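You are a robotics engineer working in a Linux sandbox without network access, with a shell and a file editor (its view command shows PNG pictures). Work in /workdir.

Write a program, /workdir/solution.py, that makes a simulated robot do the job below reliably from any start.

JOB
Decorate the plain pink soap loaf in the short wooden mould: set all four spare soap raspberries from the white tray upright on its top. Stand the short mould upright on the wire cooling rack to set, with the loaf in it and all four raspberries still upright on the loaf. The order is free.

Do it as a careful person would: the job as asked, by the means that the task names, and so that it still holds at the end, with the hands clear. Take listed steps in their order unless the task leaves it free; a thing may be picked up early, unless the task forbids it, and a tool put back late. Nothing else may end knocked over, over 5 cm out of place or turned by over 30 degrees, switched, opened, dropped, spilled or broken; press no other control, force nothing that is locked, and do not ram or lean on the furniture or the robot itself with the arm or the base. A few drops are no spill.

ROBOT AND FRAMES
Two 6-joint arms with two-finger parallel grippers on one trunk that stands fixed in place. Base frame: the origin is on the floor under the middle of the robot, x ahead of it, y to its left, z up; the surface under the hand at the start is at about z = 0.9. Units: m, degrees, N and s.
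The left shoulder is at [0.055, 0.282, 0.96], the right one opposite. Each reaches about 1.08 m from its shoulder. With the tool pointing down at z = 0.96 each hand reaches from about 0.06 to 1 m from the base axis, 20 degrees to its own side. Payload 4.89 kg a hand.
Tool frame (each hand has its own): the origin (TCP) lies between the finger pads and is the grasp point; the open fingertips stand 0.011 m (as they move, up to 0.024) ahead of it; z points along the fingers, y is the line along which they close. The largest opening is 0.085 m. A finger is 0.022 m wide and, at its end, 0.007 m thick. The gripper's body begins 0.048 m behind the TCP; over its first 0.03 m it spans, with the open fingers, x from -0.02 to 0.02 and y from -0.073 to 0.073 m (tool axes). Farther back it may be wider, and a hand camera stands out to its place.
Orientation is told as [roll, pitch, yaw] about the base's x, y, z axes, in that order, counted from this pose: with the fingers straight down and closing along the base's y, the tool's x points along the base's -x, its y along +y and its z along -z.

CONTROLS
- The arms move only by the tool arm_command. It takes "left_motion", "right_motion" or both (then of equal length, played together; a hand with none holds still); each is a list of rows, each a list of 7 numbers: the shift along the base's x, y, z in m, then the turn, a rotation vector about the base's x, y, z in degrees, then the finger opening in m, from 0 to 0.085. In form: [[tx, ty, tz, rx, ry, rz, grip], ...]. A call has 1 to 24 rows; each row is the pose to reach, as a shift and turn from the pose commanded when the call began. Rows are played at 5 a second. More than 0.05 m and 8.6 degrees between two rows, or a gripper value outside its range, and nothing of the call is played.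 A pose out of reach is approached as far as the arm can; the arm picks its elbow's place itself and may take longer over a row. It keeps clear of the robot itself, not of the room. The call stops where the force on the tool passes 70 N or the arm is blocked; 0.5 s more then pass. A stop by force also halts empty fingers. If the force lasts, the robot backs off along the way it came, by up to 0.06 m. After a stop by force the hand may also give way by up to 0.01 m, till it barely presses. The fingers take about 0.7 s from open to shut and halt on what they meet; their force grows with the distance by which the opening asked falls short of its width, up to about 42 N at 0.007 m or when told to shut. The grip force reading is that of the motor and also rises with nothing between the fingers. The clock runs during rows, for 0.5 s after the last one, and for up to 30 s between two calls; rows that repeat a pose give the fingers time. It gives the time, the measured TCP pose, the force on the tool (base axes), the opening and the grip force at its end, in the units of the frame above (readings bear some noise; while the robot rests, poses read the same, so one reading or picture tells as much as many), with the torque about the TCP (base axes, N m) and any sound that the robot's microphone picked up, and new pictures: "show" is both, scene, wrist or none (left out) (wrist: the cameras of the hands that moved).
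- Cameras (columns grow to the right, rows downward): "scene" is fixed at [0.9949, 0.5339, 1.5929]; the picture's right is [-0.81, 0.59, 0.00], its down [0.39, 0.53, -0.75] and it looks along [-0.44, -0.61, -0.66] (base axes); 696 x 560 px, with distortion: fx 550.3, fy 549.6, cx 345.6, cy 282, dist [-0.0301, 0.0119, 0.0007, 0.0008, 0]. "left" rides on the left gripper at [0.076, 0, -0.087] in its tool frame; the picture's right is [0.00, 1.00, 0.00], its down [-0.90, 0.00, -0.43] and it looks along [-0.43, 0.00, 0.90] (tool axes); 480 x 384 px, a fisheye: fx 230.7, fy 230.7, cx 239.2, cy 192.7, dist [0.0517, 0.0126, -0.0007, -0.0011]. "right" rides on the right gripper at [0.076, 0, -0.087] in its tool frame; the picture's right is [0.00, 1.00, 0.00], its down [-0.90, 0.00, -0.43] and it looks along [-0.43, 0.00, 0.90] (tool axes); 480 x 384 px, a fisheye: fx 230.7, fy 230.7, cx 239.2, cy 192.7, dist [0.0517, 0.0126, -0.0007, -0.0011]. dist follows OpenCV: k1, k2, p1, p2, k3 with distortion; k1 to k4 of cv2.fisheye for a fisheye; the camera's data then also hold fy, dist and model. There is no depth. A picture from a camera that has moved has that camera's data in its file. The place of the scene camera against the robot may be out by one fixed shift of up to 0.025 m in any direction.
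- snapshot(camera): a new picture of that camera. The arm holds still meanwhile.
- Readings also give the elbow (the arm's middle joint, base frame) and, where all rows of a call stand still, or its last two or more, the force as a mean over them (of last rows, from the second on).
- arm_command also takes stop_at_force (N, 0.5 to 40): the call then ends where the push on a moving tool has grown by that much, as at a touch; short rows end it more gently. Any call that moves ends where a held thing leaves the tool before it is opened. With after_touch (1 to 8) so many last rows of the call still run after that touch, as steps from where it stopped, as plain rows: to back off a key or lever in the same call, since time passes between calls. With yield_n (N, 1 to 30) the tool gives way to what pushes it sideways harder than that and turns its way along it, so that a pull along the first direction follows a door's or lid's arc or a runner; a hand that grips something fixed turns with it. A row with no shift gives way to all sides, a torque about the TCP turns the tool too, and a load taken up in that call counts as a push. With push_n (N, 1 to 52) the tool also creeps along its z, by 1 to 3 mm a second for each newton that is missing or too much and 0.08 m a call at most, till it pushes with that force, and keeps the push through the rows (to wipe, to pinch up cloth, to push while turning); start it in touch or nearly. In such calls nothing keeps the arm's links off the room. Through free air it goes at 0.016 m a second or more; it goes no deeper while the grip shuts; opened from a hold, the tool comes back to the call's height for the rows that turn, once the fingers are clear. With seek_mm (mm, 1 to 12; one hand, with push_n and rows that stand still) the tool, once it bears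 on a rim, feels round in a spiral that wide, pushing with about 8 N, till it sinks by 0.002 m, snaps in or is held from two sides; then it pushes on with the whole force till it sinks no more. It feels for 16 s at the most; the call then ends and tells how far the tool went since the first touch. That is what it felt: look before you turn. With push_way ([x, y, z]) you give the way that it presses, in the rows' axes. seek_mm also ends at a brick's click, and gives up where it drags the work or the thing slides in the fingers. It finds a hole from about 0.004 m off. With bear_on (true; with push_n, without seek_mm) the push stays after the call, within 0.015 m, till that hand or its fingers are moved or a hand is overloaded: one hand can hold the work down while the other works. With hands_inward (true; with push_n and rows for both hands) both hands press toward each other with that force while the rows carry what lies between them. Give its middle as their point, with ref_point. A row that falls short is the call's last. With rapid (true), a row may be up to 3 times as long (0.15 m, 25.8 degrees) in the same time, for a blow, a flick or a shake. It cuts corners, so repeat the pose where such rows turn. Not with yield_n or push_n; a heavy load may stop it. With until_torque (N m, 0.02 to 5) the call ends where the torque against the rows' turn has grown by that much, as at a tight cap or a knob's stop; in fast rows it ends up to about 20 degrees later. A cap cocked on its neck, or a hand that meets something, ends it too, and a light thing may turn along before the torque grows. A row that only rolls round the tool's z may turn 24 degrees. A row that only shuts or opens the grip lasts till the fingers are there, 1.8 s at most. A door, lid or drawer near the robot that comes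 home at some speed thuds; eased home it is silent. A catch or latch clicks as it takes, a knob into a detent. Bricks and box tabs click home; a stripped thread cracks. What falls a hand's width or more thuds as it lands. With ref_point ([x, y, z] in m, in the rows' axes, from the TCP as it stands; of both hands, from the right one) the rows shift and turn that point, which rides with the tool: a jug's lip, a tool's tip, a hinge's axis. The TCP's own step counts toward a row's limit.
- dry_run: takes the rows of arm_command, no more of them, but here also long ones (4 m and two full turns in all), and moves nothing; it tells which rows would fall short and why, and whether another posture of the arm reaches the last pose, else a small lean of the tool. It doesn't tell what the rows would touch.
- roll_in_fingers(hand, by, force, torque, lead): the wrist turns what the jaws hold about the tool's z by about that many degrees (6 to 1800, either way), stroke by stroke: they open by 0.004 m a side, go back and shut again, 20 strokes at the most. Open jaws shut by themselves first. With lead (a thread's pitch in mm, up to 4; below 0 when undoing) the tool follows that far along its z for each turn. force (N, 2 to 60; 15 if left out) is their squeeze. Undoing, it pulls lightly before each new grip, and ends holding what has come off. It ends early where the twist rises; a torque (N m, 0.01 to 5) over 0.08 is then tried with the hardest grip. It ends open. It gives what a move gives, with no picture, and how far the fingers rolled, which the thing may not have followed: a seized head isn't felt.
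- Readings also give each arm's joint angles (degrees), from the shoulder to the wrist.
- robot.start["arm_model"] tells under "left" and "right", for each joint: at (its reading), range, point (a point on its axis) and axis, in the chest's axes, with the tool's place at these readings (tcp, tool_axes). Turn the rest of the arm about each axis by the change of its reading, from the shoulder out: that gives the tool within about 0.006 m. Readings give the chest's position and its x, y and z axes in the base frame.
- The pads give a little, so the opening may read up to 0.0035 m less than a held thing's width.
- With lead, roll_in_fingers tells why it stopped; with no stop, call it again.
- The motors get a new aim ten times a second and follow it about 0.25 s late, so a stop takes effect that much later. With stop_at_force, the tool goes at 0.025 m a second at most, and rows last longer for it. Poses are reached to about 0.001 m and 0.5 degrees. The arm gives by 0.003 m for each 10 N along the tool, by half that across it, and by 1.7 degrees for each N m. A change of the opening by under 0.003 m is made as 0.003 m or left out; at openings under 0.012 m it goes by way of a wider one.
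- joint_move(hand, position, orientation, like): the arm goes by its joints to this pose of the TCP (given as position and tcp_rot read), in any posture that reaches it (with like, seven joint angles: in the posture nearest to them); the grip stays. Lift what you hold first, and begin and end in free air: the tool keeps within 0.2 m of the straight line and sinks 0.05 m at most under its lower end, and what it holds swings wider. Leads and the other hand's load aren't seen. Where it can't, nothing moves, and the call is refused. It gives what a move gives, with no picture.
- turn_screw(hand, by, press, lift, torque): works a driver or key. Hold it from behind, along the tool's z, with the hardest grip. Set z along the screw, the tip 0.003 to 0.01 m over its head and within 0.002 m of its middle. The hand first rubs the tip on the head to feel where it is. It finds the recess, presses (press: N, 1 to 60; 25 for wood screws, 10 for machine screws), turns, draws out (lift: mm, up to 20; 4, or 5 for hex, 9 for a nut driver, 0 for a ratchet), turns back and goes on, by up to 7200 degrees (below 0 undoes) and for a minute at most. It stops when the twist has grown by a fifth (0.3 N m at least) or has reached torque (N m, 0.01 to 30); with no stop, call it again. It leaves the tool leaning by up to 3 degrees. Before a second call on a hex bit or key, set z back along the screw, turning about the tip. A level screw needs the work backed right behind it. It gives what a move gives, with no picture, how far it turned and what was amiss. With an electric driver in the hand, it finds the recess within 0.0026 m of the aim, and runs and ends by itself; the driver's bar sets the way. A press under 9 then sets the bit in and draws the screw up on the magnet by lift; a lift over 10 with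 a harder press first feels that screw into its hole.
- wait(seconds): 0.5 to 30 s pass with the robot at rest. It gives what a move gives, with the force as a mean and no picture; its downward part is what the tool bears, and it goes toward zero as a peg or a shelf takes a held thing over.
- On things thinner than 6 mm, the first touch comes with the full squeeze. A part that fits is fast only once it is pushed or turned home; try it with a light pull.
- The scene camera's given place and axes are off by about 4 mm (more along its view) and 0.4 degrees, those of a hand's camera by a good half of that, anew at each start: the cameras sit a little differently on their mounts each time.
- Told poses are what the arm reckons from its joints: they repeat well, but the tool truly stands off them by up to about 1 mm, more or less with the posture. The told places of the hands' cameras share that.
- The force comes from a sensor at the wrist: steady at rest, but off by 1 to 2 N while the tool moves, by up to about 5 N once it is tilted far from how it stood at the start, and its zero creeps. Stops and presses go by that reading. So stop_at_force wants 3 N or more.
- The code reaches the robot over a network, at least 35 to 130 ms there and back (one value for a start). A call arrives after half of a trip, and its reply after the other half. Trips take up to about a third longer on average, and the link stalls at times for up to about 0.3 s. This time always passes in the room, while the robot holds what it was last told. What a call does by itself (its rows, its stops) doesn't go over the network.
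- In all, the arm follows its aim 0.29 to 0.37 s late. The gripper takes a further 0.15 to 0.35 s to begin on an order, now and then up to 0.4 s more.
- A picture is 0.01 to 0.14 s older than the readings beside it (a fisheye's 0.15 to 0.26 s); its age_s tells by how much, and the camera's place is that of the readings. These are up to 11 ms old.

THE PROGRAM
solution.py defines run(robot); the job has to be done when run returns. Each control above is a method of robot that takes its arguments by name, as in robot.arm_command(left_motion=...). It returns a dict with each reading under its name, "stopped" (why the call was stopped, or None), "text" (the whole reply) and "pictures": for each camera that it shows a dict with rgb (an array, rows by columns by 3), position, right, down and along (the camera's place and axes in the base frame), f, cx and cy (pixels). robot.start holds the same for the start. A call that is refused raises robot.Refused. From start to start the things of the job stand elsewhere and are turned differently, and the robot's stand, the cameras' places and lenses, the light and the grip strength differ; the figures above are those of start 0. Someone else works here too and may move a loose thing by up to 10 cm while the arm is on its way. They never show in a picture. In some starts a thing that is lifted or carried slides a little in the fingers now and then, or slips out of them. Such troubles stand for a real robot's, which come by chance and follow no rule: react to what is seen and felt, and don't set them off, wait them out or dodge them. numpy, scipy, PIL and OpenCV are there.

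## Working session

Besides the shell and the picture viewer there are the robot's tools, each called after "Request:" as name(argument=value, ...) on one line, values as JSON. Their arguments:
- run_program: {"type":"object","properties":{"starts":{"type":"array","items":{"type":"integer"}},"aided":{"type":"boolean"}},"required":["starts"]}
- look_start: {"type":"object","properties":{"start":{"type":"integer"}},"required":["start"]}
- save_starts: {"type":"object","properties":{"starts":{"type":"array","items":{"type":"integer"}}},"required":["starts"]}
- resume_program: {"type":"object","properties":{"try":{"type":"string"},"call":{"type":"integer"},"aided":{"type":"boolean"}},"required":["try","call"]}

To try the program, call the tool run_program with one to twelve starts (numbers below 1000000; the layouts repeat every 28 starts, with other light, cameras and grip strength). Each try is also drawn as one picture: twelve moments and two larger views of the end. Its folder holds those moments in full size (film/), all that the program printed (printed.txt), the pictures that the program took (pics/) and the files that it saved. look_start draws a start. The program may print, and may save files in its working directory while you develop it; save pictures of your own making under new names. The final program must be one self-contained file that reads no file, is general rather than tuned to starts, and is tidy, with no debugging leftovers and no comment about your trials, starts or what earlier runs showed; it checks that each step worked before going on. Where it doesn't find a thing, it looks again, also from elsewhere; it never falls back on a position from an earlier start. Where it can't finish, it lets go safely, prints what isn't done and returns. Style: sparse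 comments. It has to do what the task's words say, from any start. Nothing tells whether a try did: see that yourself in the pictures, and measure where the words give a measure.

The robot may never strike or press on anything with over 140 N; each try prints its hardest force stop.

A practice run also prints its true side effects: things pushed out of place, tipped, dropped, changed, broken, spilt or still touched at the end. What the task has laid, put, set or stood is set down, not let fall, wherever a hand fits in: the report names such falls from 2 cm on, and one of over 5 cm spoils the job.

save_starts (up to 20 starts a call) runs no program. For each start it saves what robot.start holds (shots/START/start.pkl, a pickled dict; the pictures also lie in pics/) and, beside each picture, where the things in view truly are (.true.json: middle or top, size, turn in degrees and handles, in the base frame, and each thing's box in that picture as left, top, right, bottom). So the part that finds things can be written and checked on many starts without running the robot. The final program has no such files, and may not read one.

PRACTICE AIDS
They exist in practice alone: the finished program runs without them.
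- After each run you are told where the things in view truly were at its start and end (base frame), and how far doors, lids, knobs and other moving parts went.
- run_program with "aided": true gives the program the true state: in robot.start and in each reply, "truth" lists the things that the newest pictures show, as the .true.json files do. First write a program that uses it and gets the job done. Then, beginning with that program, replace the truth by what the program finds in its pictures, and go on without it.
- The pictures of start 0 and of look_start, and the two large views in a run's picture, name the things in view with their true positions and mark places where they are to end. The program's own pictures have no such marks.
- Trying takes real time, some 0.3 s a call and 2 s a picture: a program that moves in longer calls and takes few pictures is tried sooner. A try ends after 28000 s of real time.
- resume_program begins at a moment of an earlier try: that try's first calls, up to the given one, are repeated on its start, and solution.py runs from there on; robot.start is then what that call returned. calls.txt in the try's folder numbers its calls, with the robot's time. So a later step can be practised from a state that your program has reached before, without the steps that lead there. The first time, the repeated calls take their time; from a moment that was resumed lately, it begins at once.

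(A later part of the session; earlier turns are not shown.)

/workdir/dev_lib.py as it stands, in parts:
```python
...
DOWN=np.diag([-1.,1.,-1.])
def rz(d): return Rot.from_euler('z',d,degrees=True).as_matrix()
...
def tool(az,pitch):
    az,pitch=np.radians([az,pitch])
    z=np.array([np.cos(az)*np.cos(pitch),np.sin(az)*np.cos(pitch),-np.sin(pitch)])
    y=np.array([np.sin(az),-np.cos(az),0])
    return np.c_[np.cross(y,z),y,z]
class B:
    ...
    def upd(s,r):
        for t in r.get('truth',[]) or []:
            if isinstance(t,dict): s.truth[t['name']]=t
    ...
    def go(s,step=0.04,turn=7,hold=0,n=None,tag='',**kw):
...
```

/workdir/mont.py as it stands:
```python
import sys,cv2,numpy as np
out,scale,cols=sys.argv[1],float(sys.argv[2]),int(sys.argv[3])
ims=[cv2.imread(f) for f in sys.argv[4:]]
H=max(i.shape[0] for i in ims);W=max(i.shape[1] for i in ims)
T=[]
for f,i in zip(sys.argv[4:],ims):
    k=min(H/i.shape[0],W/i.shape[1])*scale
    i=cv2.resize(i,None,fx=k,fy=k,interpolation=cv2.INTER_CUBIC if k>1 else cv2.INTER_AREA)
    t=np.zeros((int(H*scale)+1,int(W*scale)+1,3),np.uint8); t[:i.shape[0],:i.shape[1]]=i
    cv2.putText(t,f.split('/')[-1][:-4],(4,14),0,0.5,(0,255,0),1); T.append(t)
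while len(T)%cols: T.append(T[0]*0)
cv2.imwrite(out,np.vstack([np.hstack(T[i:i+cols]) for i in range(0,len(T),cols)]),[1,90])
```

View /workdir/pics/m.jpg

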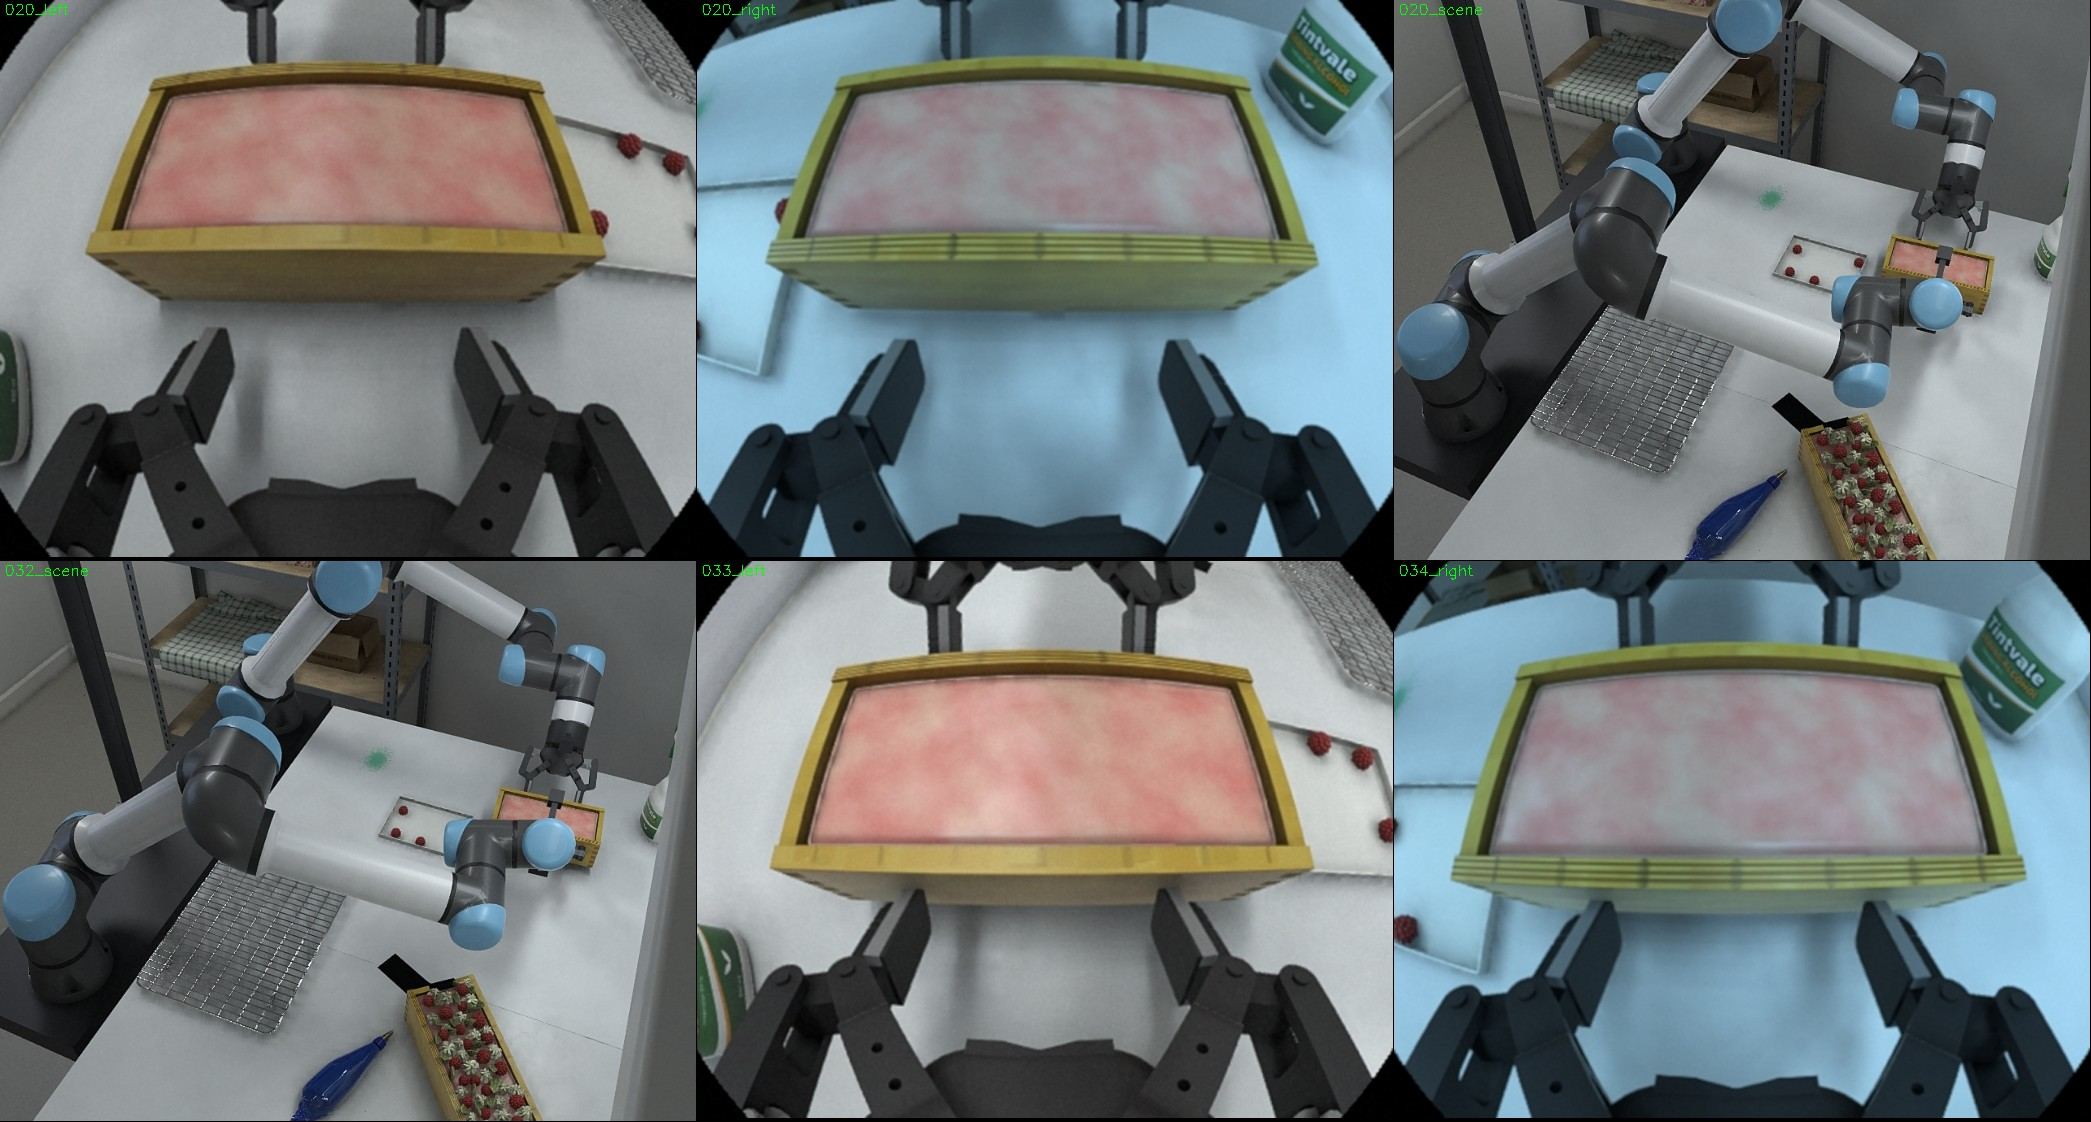

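```bash
cd /workdir; cat > exp.py <<'E'
def berries(r): return [(t['centre'],t['tilt'],t['foot_top_z']) for t in r['truth'] if t['name']=='spare soap raspberry']
def run(robot):
    b=B(robot)
    m=b.truth['short soap mould']; c=np.array(m['centre']); yaw=m['yaw']
    P=[np.array(x[0]) for x in berries(robot.start)]
    p=P[0]
    b.go(left=([p[0]-0.0,p[1]+0.0,1.05],DOWN,0.085),tag='over',show='wrist')
    R=tool(-90,35)
    b.go(left=(p+[0,0.03,0.12],R,0.085),tag='over')
    b.go(left=(p+[0,0.03,0.035],R,0.085),tag='side',show='wrist',hold=1)
    b.go(left=(p+[0,0.03,0.12],R,0.085),tag='over')
    for i,(p,tip) in enumerate(zip(P,(0.905,0.908,0.911,0.914))):
        z=tip+0.024
        b.go(left=([p[0],p[1],1.02],DOWN,0.03),tag='over')
        b.go(left=([p[0],p[1],0.96],DOWN,0.03),tag='over',show='wrist',hold=1)
        b.go(left=([p[0],p[1],z],DOWN,0.03),step=0.006,stop_at_force=4,tag='down')
        b.go(left=(None,None,0.014),hold=3,tag='close')
        r=b.go(left=([p[0],p[1],z+0.075],DOWN,None),step=0.02,tag='lift',show='wrist',hold=1); print(berries(r))
        q=c+rz(yaw)@[-0.054+0.036*i,0,0]
        r=b.go(left=([q[0],q[1],z+0.064],DOWN,None),step=0.03,tag='carry',show='wrist',hold=1); print(berries(r))
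        b.go(left=([q[0],q[1],z+0.05],DOWN,None),step=0.002,stop_at_force=3,tag='set')
        b.go(left=(None,None,0.032),hold=3,tag='open')
        r=b.go(left=([q[0],q[1],1.03],DOWN,None),step=0.02,tag='up',show='wrist',hold=1); print(berries(r))
E
cat dev_lib.py exp.py > solution.py
```

```text
(no output)
```

Request:
run_program(starts=[14], aided=true)

```text
start 14: the program ran to its end; ended at 76 s after 40 calls; force stops 0; side effects: none; picture: runs/005_start14/film.png
truly, at the start (base frame, m): spare soap raspberry middle [0.602, 0.116, 0.91], turned -172.0 degrees; top of the plain soap loaf top [0.848, 0.13, 0.956], turned 4.0 degrees; spare soap raspberry middle [0.683, 0.116, 0.91], turned 31.0 degrees; spare soap raspberry middle [0.639, 0.095, 0.91], turned 147.0 degrees; spare soap raspberry middle [0.681, 0.07, 0.91], turned -23.0 degrees; short soap mould middle [0.848, 0.13, 0.931], turned 4.0 degrees; drying rack top [0.398, -0.15, 0.918], turned -90.0 degrees; cooling rack middle [0.398, -0.15, 0.909], turned -90.0 degrees; embed tray middle [0.628, 0.09, 0.905], turned -90.0 degrees; top left unit drawer middle [0.517, 0.05, 0.779], slid to 0.0 (shut 0.0, open 0.475); lifting ribbon middle [0.74, -0.276, 0.924], its own corners [[0.767, -0.32, 0.979], [0.8, -0.293, 0.979], [0.676, -0.221, 0.9], [0.658, -0.259, 0.9]], 74% lying open; soap raspberry middle [0.768, -0.337, 0.984], turned -51.0 degrees; plain soap loaf middle [0.848, 0.13, 0.933], turned 4.0 degrees
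truly, at the end (base frame, m): spare soap raspberry middle [0.813, 0.127, 0.965], turned -169.0 degrees; top of the plain soap loaf top [0.864, 0.13, 0.956], turned 3.0 degrees; spare soap raspberry middle [0.683, 0.116, 0.91], turned 22.0 degrees; spare soap raspberry middle [0.639, 0.096, 0.91], turned 154.0 degrees; spare soap raspberry middle [0.681, 0.07, 0.91], turned -23.0 degrees; short soap mould middle [0.865, 0.13, 0.931], turned 3.0 degrees; drying rack top [0.398, -0.15, 0.918], turned -90.0 degrees; plain soap loaf middle [0.864, 0.13, 0.933], turned 3.0 degrees; alcohol spray middle [1.048, 0.27, 1.012], turned -70.0 degrees; alcohol spray trigger middle [1.038, 0.299, 1.08], turned to -0.0 degrees (shut 0.0, open 20.0); embed tray middle [0.628, 0.09, 0.905], turned -90.0 degrees; cooling rack middle [0.398, -0.15, 0.909], turned -90.0 degrees; lifting ribbon middle [0.74, -0.276, 0.924], its own corners [[0.767, -0.32, 0.979], [0.8, -0.293, 0.979], [0.676, -0.221, 0.9], [0.658, -0.259, 0.9]], 74% lying open; soap raspberry middle [0.809, -0.299, 0.984], turned -51.0 degrees; soap raspberry middle [0.768, -0.337, 0.984], turned -51.0 degrees; top left unit drawer middle [0.517, 0.05, 0.779], slid to 0.0 (shut 0.0, open 0.475)
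truly, parts that move: top left unit drawer slides from 0 (shut) to 475 (open) mm: 0 at the start, 0 to 0 on the way, 0 at the end; alcohol spray trigger turns from 0 (shut) to 20 (open) degrees: -0 at the start, -0 to -0 on the way, -0 at the end
-0.5  0.3  0.3] r=[0.3, 0.2, -0.1] F=[-0.4, 0.2, -0.1] T=[-0.01, -0.06, -0.01] w=0.0141 gf=0.0 stop=None
open       t=58.3 l p=[0.8655, 0.1316, 0.9854] err=[-0.5  0.3  0.4] r=[0.3, 0.1, -0.1] F=[0.2, 0.0, -0.3] T=[0.01, 0.01, 0.01] w=0.0319 gf=0.1 stop=None
up         t=59.8 l p=[0.8661, 0.1313, 1.0305] err=[0.1 0.  0.5] r=[0.3, 0.1, -0.1] F=[0.1, 0.1, 0.2] T=[-0.02, 0.01, -0.01] w=0.0319 gf=0.1 stop=None
[([0.813, 0.127, 0.965], 0, [0.956, 0.973]), ([0.683, 0.116, 0.91], 0, [0.902, 0.919]), ([0.639, 0.096, 0.91], 0, [0.902, 0.919]), ([0.681, 0.07, 0.91], 0, [0.902, 0.919])]
over       t=61.5 l p=[0.6803, 0.0706, 1.0209] err=[-0.7  0.6  0.9] r=[0.3, 0.0, 0.0] F=[-0.7, -0.3, 0.5] T=[0.05, -0.1, -0.01] w=0.0319 gf=0.1 stop=None
over       t=62.9 l p=[0.6806, 0.0702, 0.9608] err=[-0.4  0.2  0.8] r=[0.3, 0.2, -0.1] F=[-0.3, 0.0, 0.9] T=[0.0, -0.06, 0.0] w=0.0315 gf=0.0 stop=None
down       t=64.5 l p=[0.6808, 0.0701, 0.9385] err=[-0.2  0.1  0.5] r=[0.3, 0.2, -0.1] F=[-0.4, -0.3, 0.4] T=[0.04, -0.07, 0.0] w=0.0315 gf=0.1 stop=None
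close      t=66.6 l p=[0.6808, 0.0701, 0.9385] err=[-0.2  0.1  0.5] r=[0.3, 0.2, -0.1] F=[-0.4, 0.1, 0.4] T=[-0.01, -0.06, 0.0] w=0.0137 gf=0.1 stop=None
lift       t=68.4 l p=[0.6807, 0.07, 1.0134] err=[-0.3  0.   0.4] r=[0.3, 0.2, -0.1] F=[-0.7, -0.2, 0.2] T=[0.04, -0.11, -0.01] w=0.0141 gf=0.1 stop=None
[([0.813, 0.127, 0.965], 0, [0.956, 0.973]), ([0.683, 0.116, 0.91], 0, [0.902, 0.919]), ([0.639, 0.096, 0.91], 0, [0.902, 0.919]), ([0.681, 0.07, 0.91], 0, [0.902, 0.919])]
carry      t=70.7 l p=[0.8872, 0.1306, 1.0025] err=[-14.7  -3.2   0.5] r=[0.2, -0.1, -0.1] F=[-0.3, -0.2, 0.3] T=[0.03, -0.04, -0.01] w=0.0137 gf=0.1 stop=None
[([0.813, 0.127, 0.965], 0, [0.956, 0.973]), ([0.683, 0.116, 0.91], 0, [0.902, 0.919]), ([0.639, 0.096, 0.91], 0, [0.902, 0.919]), ([0.681, 0.07, 0.91], 0, [0.902, 0.919])]
set        t=72.9 l p=[0.8867, 0.1303, 0.9885] err=[-15.2  -3.5   0.5] r=[0.2, -0.1, 0.0] F=[-0.6, -0.2, 0.2] T=[0.04, -0.09, 0.0] w=0.0137 gf=0.2 stop=None
open       t=74.8 l p=[0.8867, 0.1302, 0.9886] err=[-15.2  -3.6   0.6] r=[0.2, -0.1, 0.0] F=[-0.7, -0.2, 0.1] T=[0.04, -0.11, 0.0] w=0.0315 gf=0.1 stop=None
up         t=76.0 l p=[0.8852, 0.1305, 1.0087] err=[-16.7  -3.3 -21.3] r=[0.1, -0.2, 0.0] F=[-0.4, 0.5, 0.1] T=[-0.06, -0.04, 0.0] w=0.0315 gf=0.0 stop=None
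[([0.813, 0.127, 0.965], 0, [0.956, 0.973]), ([0.683, 0.116, 0.91], 0, [0.902, 0.919]), ([0.639, 0.096, 0.91], 0, [0.902, 0.919]), ([0.681, 0.07, 0.91], 0, [0.902, 0.919])]
```

```bash
cd /workdir; d=$(ls -d runs/* | tail -1); echo $d; grep -v '^     \["stopped' $d/printed.txt | cut -c1-190 | head -32; cd $d/pics;  python3 /workdir/mont.py /workdir/pics/m.jpg 1.4 3 $(ls *left.png | tail -n +2 | head -6)
```

```text
runs/005_start14
over       t=2.1 l p=[0.6018, 0.1158, 1.0498] err=[-0.2 -0.2 -0.2] r=[0.1, 0.1, 0.0] F=[-0.4, -0.4, 0.2] T=[0.06, -0.07, -0.02] w=0.0851 gf=0.1 stop=None
over       t=5.8 l p=[0.6019, 0.1465, 1.0303] err=[-0.1  0.5  0.3] r=[0.5, 54.9, 90.2] F=[-1.0, 1.0, 0.0] T=[-0.14, -0.09, 0.05] w=0.0851 gf=0.1 stop=None
side       t=7.4 l p=[0.6021, 0.1463, 0.9449] err=[ 0.1  0.3 -0.1] r=[0.5, 55.0, 90.1] F=[-1.3, 0.9, 1.0] T=[-0.01, -0.12, 0.1] w=0.0851 gf=0.0 stop=None
over       t=8.7 l p=[0.6023, 0.1464, 1.0301] err=[0.3 0.4 0.1] r=[0.4, 54.9, 90.2] F=[-1.1, 0.8, 0.3] T=[-0.09, -0.1, 0.05] w=0.0851 gf=0.0 stop=None
over       t=12.5 l p=[0.6022, 0.116, 1.02] err=[0.2 0.  0. ] r=[-0.2, -0.1, 0.0] F=[-0.5, -0.2, -0.1] T=[0.03, -0.07, 0.01] w=0.0304 gf=0.1 stop=None
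over       t=13.8 l p=[0.6017, 0.1167, 0.9596] err=[-0.3  0.7 -0.4] r=[-0.2, 0.0, 0.1] F=[-0.2, 0.7, -0.1] T=[-0.1, -0.03, -0.02] w=0.0304 gf=0.0 stop=None
down       t=15.8 l p=[0.602, 0.1162, 0.929] err=[0.  0.2 0. ] r=[-0.2, -0.1, 0.1] F=[-0.3, 0.0, 0.2] T=[0.01, -0.04, -0.01] w=0.0304 gf=0.1 stop=None
close      t=17.7 l p=[0.602, 0.1162, 0.9289] err=[ 0.   0.2 -0.1] r=[-0.2, -0.1, 0.1] F=[0.0, -0.3, 0.0] T=[0.04, 0.0, 0.0] w=0.0184 gf=16.6 stop=None
lift       t=19.4 l p=[0.602, 0.1157, 1.0041] err=[ 0.  -0.3  0.1] r=[0.1, 0.1, 0.1] F=[-0.3, 0.2, 0.4] T=[-0.02, -0.03, -0.01] w=0.0184 gf=15.5 stop=None
[([0.602, 0.116, 0.985], 1, [0.977, 0.994]), ([0.683, 0.116, 0.91], 0, [0.902, 0.919]), ([0.639, 0.095, 0.91], 0, [0.902, 0.919]), ([0.681, 0.07, 0.91], 0, [0.902, 0.919])]
carry      t=21.8 l p=[0.7944, 0.1262, 0.9928] err=[ 0.3 -0.  -0.2] r=[0.1, 0.1, 0.1] F=[-0.9, -0.6, 0.3] T=[0.09, -0.13, -0.02] w=0.0184 gf=16.2 stop=None
[([0.794, 0.127, 0.974], 1, [0.966, 0.983]), ([0.683, 0.116, 0.91], 0, [0.902, 0.919]), ([0.639, 0.095, 0.91], 0, [0.902, 0.919]), ([0.681, 0.07, 0.91], 0, [0.902, 0.919])]
set        t=23.9 l p=[0.7943, 0.1266, 0.9832] err=[0. 0. 0.] r=[0.1, 0.1, 0.1] F=[-0.2, -0.1, 0.7] T=[0.02, -0.02, -0.01] w=0.0184 gf=16.3 stop=stopped in row 8 (left hand): the force on th
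open       t=25.9 l p=[0.7943, 0.1266, 0.9832] err=[0. 0. 0.] r=[0.1, 0.1, 0.1] F=[0.0, -0.4, 0.3] T=[0.06, 0.0, -0.01] w=0.0325 gf=0.2 stop=None
up         t=27.4 l p=[0.7938, 0.1261, 1.0298] err=[-0.3 -0.1 -0.2] r=[0.1, 0.1, 0.1] F=[-0.7, 0.1, 0.1] T=[0.0, -0.1, -0.01] w=0.0325 gf=0.1 stop=None
[([0.794, 0.127, 0.965], 0, [0.956, 0.973]), ([0.683, 0.116, 0.91], 0, [0.902, 0.919]), ([0.639, 0.095, 0.91], 0, [0.902, 0.919]), ([0.681, 0.07, 0.91], 0, [0.902, 0.919])]
over       t=28.8 l p=[0.6828, 0.1158, 1.0203] err=[-0.2 -0.2  0.3] r=[-0.3, -0.4, 0.1] F=[0.2, 0.8, 0.4] T=[-0.1, 0.02, 0.0] w=0.0293 gf=0.1 stop=None
over       t=30.1 l p=[0.6828, 0.1156, 0.9601] err=[-0.2 -0.4  0.1] r=[-0.3, -0.2, 0.1] F=[-0.7, 0.6, 0.5] T=[-0.08, -0.1, 0.0] w=0.0293 gf=0.0 stop=None
down       t=31.9 l p=[0.6829, 0.1156, 0.932] err=[-0.1 -0.4  0. ] r=[-0.3, -0.2, 0.1] F=[-0.5, -0.2, 0.2] T=[0.04, -0.07, 0.0] w=0.0293 gf=0.1 stop=None
close      t=34.7 l p=[0.6828, 0.1154, 0.9327] err=[0. 0. 0.] r=[-0.1, -0.2, 0.0] F=[0.7, -0.3, 2.0] T=[0.0, -0.01, 0.0] w=0.0156 gf=4.9 stop=stopped in row 4 (left hand): the held thing lef
     ['stopped in row 4 (left hand): the held thing left the tool; the commanded pose is now the measured one']
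lift       t=35.8 l p=[0.6828, 0.1157, 0.9743] err=[0. 0. 0.] r=[-0.1, -0.2, -0.1] F=[-0.4, 0.5, 0.3] T=[-0.07, -0.05, -0.01] w=0.0141 gf=0.0 stop=stopped in row 3 (left hand): the held thin
     ['stopped in row 3 (left hand): the held thing left the tool; the commanded pose is now the measured one']
[([0.794, 0.127, 0.965], 0, [0.956, 0.973]), ([0.683, 0.116, 0.91], 0, [0.902, 0.919]), ([0.639, 0.095, 0.91], 0, [0.902, 0.919]), ([0.681, 0.07, 0.91], 0, [0.902, 0.919])]
carry      t=37.7 l p=[0.8294, 0.1286, 0.9957] err=[-0.6 -0.1 -0.3] r=[-0.1, -0.1, -0.1] F=[-0.9, 0.3, 0.2] T=[-0.03, -0.14, -0.01] w=0.0141 gf=0.0 stop=None
[([0.813, 0.127, 0.965], 0, [0.956, 0.973]), ([0.683, 0.116, 0.91], 0, [0.902, 0.919]), ([0.639, 0.095, 0.91], 0, [0.902, 0.919]), ([0.681, 0.07, 0.91], 0, [0.902, 0.919])]
set        t=39.5 l p=[0.8299, 0.1284, 0.9888] err=[0. 0. 0.] r=[-0.1, -0.2, -0.1] F=[-0.5, 0.0, 0.7] T=[0.01, -0.08, -0.01] w=0.0141 gf=0.1 stop=stopped in row 6 (left hand): the force on t
open       t=41.4 l p=[0.8299, 0.1284, 0.9889] err=[0.  0.  0.1] r=[-0.1, -0.2, -0.1] F=[-0.3, -0.1, 0.5] T=[0.01, -0.05, -0.02] w=0.0319 gf=0.2 stop=None
up         t=42.9 l p=[0.8301, 0.1286, 1.0308] err=[ 0.1 -0.1  0.8] r=[0.3, 0.1, -0.1] F=[-0.5, 0.3, 0.3] T=[-0.03, -0.09, -0.02] w=0.0319 gf=0.1 stop=None
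[([0.813, 0.127, 0.965], 0, [0.956, 0.973]), ([0.683, 0.116, 0.91], 0, [0.902, 0.919]), ([0.639, 0.095, 0.91], 0, [0.902, 0.919]), ([0.681, 0.07, 0.91], 0, [0.902, 0.919])]
over       t=44.7 l p=[0.6391, 0.095, 1.0203] err=[0.1 0.  0.3] r=[0.3, 0.0, -0.1] F=[-0.5, 0.8, 0.5] T=[-0.1, -0.08, -0.01] w=0.0319 gf=0.0 stop=None
over       t=46.0 l p=[0.6387, 0.0954, 0.9603] err=[-0.3  0.4  0.3] r=[0.3, 0.1, -0.1] F=[-0.2, -0.2, -0.1] T=[0.05, -0.03, 0.0] w=0.0319 gf=0.1 stop=None
```

View /workdir/pics/m.jpg

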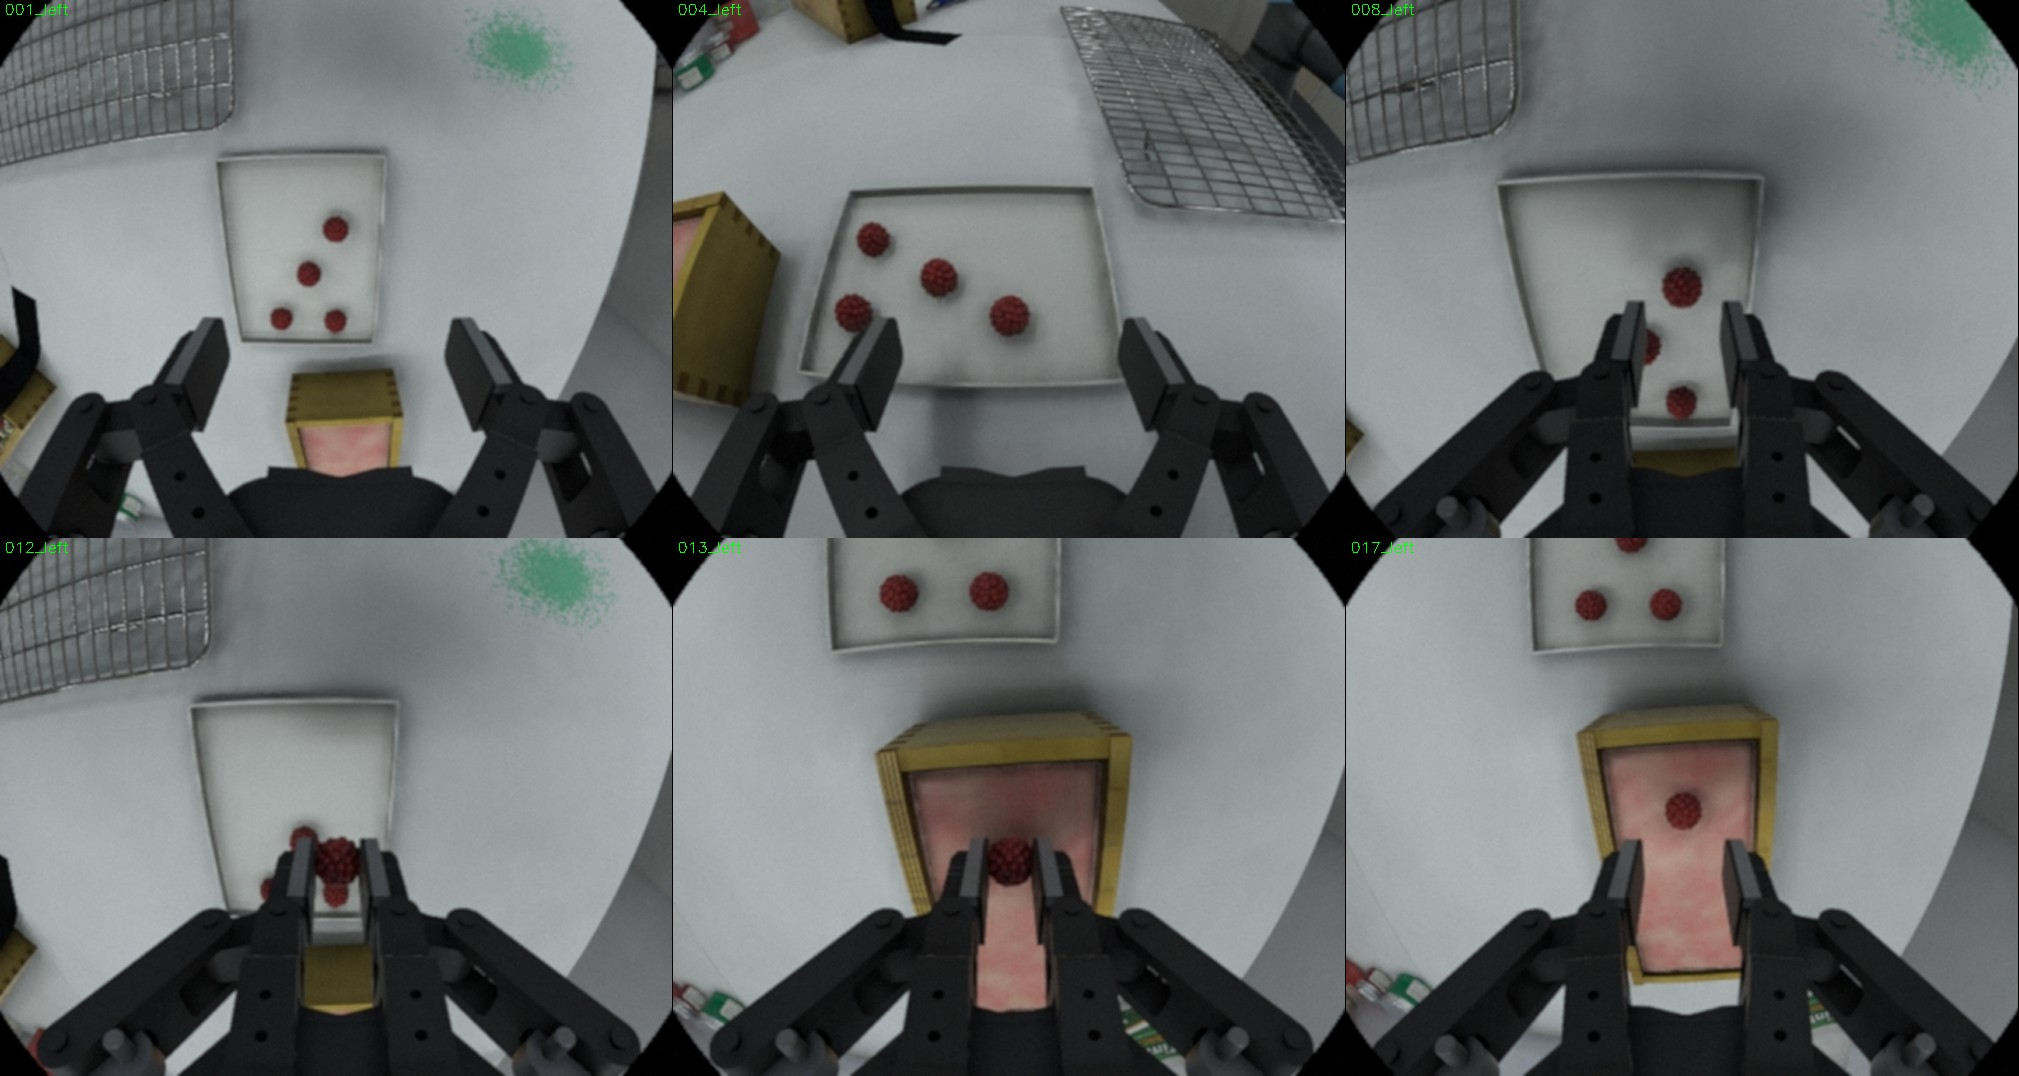

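```bash
cd /workdir; d=$(ls -d runs/* | tail -1); grep -v '^     \["stopped' $d/printed.txt | cut -c1-190 | sed -n 33,40p; cd $d/pics; python3 -c "
import cv2,numpy as np
o=[]
for f,x,y in [('004_left',240,225),('004_left',189,198),('008_left',239,205),('012_left',240,230),('013_left',240,230),('017_left',241,195)]:
    im=cv2.imread(f+'.png'); c=im[y-30:y+30,x-30:x+30]; o.append(cv2.resize(np.clip(c*1.7,0,255).astype('uint8'),None,fx=8,fy=8,interpolation=cv2.INTER_CUBIC))
cv2.imwrite('/workdir/pics/m.jpg',np.vstack([np.hstack(o[:3]),np.hstack(o[3:])]))
"
```

```text
down       t=47.8 l p=[0.639, 0.0953, 0.9353] err=[0.  0.3 0.3] r=[0.3, 0.1, -0.1] F=[-0.7, 0.1, 0.4] T=[-0.01, -0.1, -0.01] w=0.0319 gf=0.0 stop=None
close      t=49.7 l p=[0.639, 0.0953, 0.9356] err=[0.  0.3 0.6] r=[0.3, 0.1, -0.1] F=[-0.3, -0.2, 1.3] T=[-0.01, -0.07, -0.01] w=0.0144 gf=2.1 stop=None
lift       t=51.5 l p=[0.6385, 0.0956, 1.0104] err=[-0.5  0.6  0.4] r=[0.3, 0.1, -0.1] F=[-0.4, 0.3, 0.6] T=[-0.03, -0.07, -0.02] w=0.0141 gf=0.0 stop=None
[([0.813, 0.127, 0.965], 0, [0.956, 0.973]), ([0.683, 0.116, 0.91], 0, [0.902, 0.919]), ([0.639, 0.096, 0.91], 0, [0.902, 0.919]), ([0.681, 0.07, 0.91], 0, [0.902, 0.919])]
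carry      t=54.0 l p=[0.8656, 0.1316, 0.9991] err=[-0.4  0.3  0.1] r=[0.3, 0.2, -0.1] F=[-0.6, -0.4, 0.3] T=[0.05, -0.1, 0.0] w=0.0141 gf=0.1 stop=None
[([0.813, 0.127, 0.965], 0, [0.956, 0.973]), ([0.683, 0.116, 0.91], 0, [0.902, 0.919]), ([0.639, 0.096, 0.91], 0, [0.902, 0.919]), ([0.681, 0.07, 0.91], 0, [0.902, 0.919])]
set        t=56.3 l p=[0.8655, 0.1316, 0.9853] err=[-0.5  0.3  0.3] r=[0.3, 0.2, -0.1] F=[-0.4, 0.2, -0.1] T=[-0.01, -0.06, -0.01] w=0.0141 gf=0.0 stop=None
open       t=58.3 l p=[0.8655, 0.1316, 0.9854] err=[-0.5  0.3  0.4] r=[0.3, 0.1, -0.1] F=[0.2, 0.0, -0.3] T=[0.01, 0.01, 0.01] w=0.0319 gf=0.1 stop=None
```

View /workdir/pics/m.jpg

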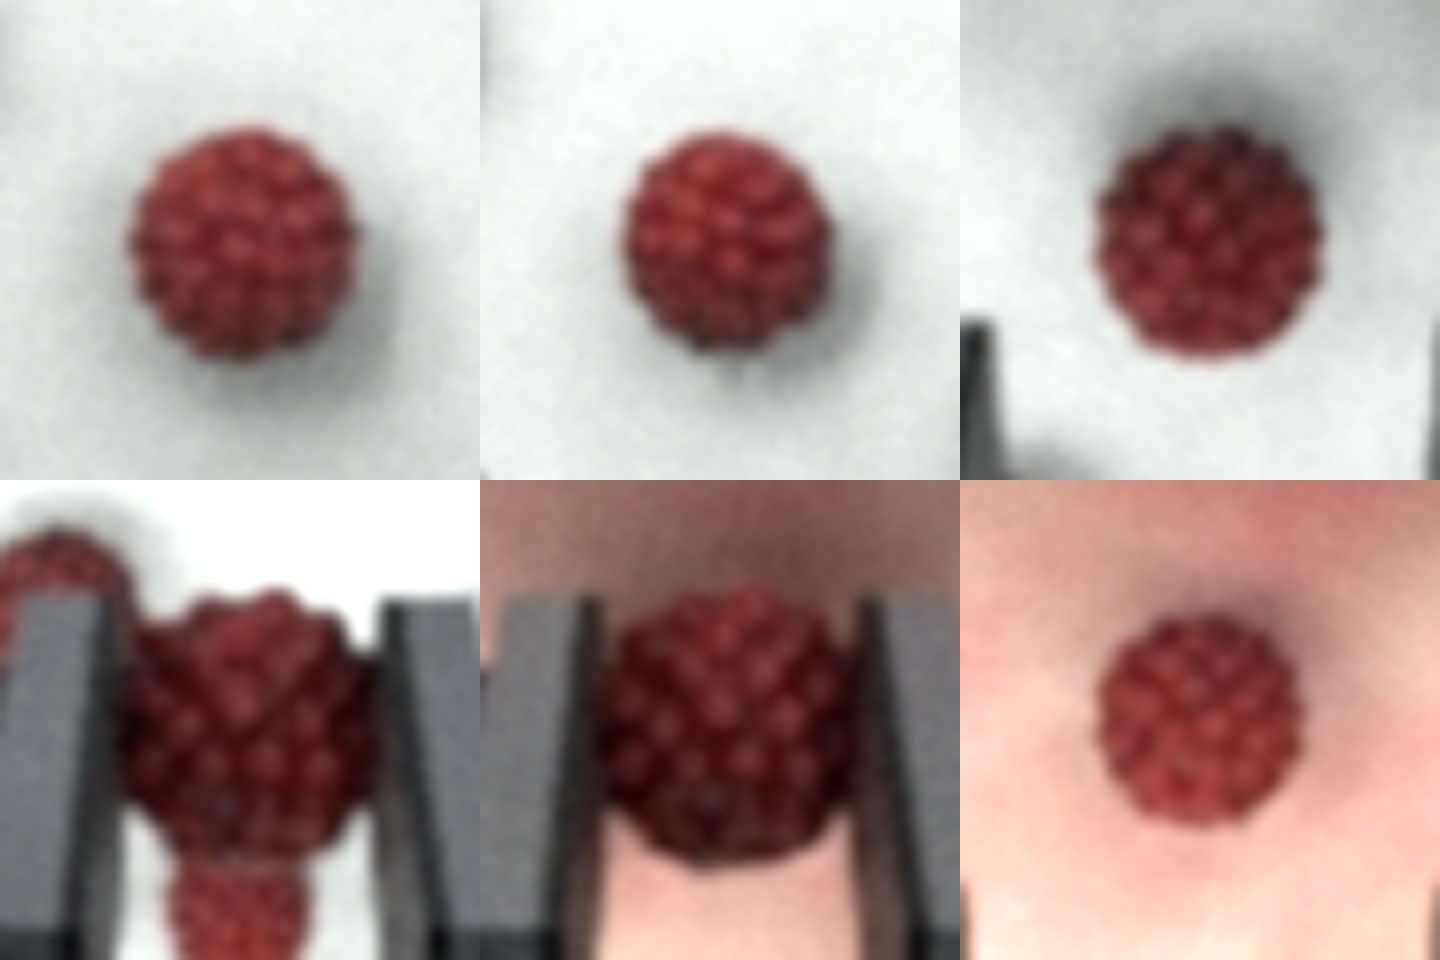

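```bash
cd /workdir; cat > exp.py <<'E'
class Kin:
    def __init__(s,m,chest=(0,0,0.96)):
        idx=[0,1,3,4,5,6]
        s.q0=np.radians(np.array(m['at'])[idx]); s.rng=np.radians(np.array(m['range'])[idx])
        s.p=np.array(m['point'])[idx]+chest; s.a=np.array(m['axis'])[idx]; s.a/=np.linalg.norm(s.a,axis=1)[:,None]
        s.tcp=np.array(m['tcp'])+chest; s.R=np.array(m['tool_axes']).T
def berries(r): return [t for t in r['truth'] if t['name']=='spare soap raspberry']
class W:
    def __init__(s,b): s.b=b; s.prev={}
    def see(s,tag):
        r=s.b.r.snapshot(camera='scene'); s.b.upd(r); r2=s.b.r.snapshot(camera='left'); s.b.upd(r2)
        allt=r['truth']+r2['truth']
        s.B=list({tuple(t['centre']):t for t in allt if t['name']=='spare soap raspberry'}.values())
        for k in ('short soap mould','cooling rack','embed tray'):
            t=s.b.truth.get(k)
            if t is None: continue
            v=(t['centre'],t['yaw'],t['tilt'])
            if s.prev.get(k)!=v: print('   ##',tag,r['time'],k,v)
            s.prev[k]=v
        v=sorted((t['centre'],t['tilt']) for t in s.B)
        if v!=s.prev.get('B'): print('   ##',tag,r['time'],v)
        s.prev['B']=v
    def mould(s):
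        m=s.b.truth['short soap mould']; return np.array(m['centre']),(m['yaw']+90)%180-90
def at(c,yaw,d,z,P=45):
    n=rz(yaw)@[0,1,0]
    return dict(left=(np.r_[(c+n*(0.05+d))[:2],z],tool(yaw-90,P),0.085),right=(np.r_[(c-n*(0.05+d))[:2],z],tool(yaw+90,P),0.085))
def run(robot):
    b=B(robot); w=W(b); w.see('start')
    c,yaw=w.mould()
    b.go(left=at(c,yaw,0.06,1.1)['left'],right=([0.6,-0.2,1.15],tool(yaw+90,45),0.085),tag='high'); w.see('high')
    for k in range(3):
        c,yaw=w.mould(); n=rz(yaw)@[0,1,0]
        s=0
        while np.linalg.norm((c-n*(s+0.235))[:2]-[0.06,-0.42])>0.865 and s<0.25: s+=0.01
        print('push',s)
        if s<0.015: break
        b.go(left=at(c,yaw,0.04,1.02)['left'],tag='l'); b.go(left=at(c,yaw,0.04,0.94)['left'],tag='l'); w.see('pre')
        c,yaw=w.mould()
        b.go(left=at(c,yaw,0.015-s,0.94)['left'],step=0.012,tag='push')
        b.go(left=at(c,yaw,0.04-s,0.94)['left'],tag='back');b.go(left=at(c,yaw,0.04-s,1.02)['left'],tag='back'); w.see('pushed')
    c,yaw=w.mould()
    b.go(**at(c,yaw,0.045,1.06),tag='high'); w.see('high'); c,yaw=w.mould()
    b.go(**at(c,yaw,0.04,0.945),tag='low'); w.see('low'); c,yaw=w.mould()
    b.go(**at(c,yaw,0.003,0.945),step=0.005,hold=2,tag='squeeze')
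    b.go(**at(c,yaw,0.003,0.985),step=0.008,hold=2,tag='lift'); w.see('lift')
    r=b.truth['cooling rack']; g=np.array(r['centre']); gy=(r['yaw']+45)%90-45
    for f in (0.25,0.5,0.75,1):
        b.go(**at(c+(g-c)*f,yaw+(gy-yaw)*f,0.003,0.985),step=0.015,turn=2,hold=2,tag='carry'); w.see('carry')
    b.go(**at(g,gy,0.003,0.962),step=0.003,hold=2,tag='set')
    b.go(**at(g,gy,0.04,0.962),step=0.006,tag='rel')
    b.go(**at(g,gy,0.05,1.1),tag='up'); w.see('set')
    b.go(left=([0.5,0.15,1.1],DOWN,0.03),right=([0.4,-0.55,1.2],tool(90,70),0.085),tag='park'); w.see('park')
    for i in range(7):
        c,yaw=w.mould()
        todo=[t for t in w.B if t['centre'][2]<0.95]
        if not todo: break
        p=np.array(todo[0]['centre']); t=np.array(b.truth['embed tray']['centre'])
        R=DOWN if 0.061-abs(p[1]-t[1])>0.081-abs(p[0]-t[0]) else rz(90)@DOWN
        b.go(left=([p[0],p[1],1.03],R,0.03),tag='over')
        b.go(left=([p[0],p[1],0.96],R,0.03),tag='over'); w.see('over')
        t=min(w.B,key=lambda t:np.linalg.norm(t['centre']-p)); p=np.array(t['centre']); z=t['foot_top_z'][0]+0.026
        b.go(left=([p[0],p[1],0.96],R,0.03),tag='over')
        b.go(left=([p[0],p[1],z],R,0.03),step=0.006,stop_at_force=4,tag='down')
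        b.go(left=(None,None,0.013),hold=3,tag='close')
        r=b.go(left=([p[0],p[1],1.02],R,None),step=0.02,tag='lift')
        if r['stopped'] or r['left_grip_width']<0.015:
            w.see('LOST'); b.go(left=([p[0],p[1],1.03],R,0.03),tag='over'); w.see('LOST');continue
        c,yaw=w.mould(); R=rz(yaw)@DOWN
        n=len([t for t in w.B if t['centre'][2]>0.95])
        q=c+rz(yaw)@[0.054-0.036*n,0,0]
        r=b.go(left=([q[0],q[1],1.02],R,None),step=0.03,tag='carry'); w.see('carry')
        if r['stopped'] or r['left_grip_width']<0.015:
            b.go(left=(None,None,0.03),hold=3,tag='over'); w.see('LOST'); continue
        c,yaw=w.mould();q=c+rz(yaw)@[0.054-0.036*n,0,0]
        b.go(left=([q[0],q[1],1.02],R,None),step=0.03,tag='carry')
        b.go(left=([q[0],q[1],0.995],R,None),step=0.003,stop_at_force=3,tag='set')
        b.go(left=(None,None,0.032),hold=3,tag='open')
        b.go(left=([q[0],q[1],1.05],R,None),step=0.02,tag='up'); w.see('placed')
E
cat dev_lib.py exp.py > solution.py
```

```text
(no output)
```

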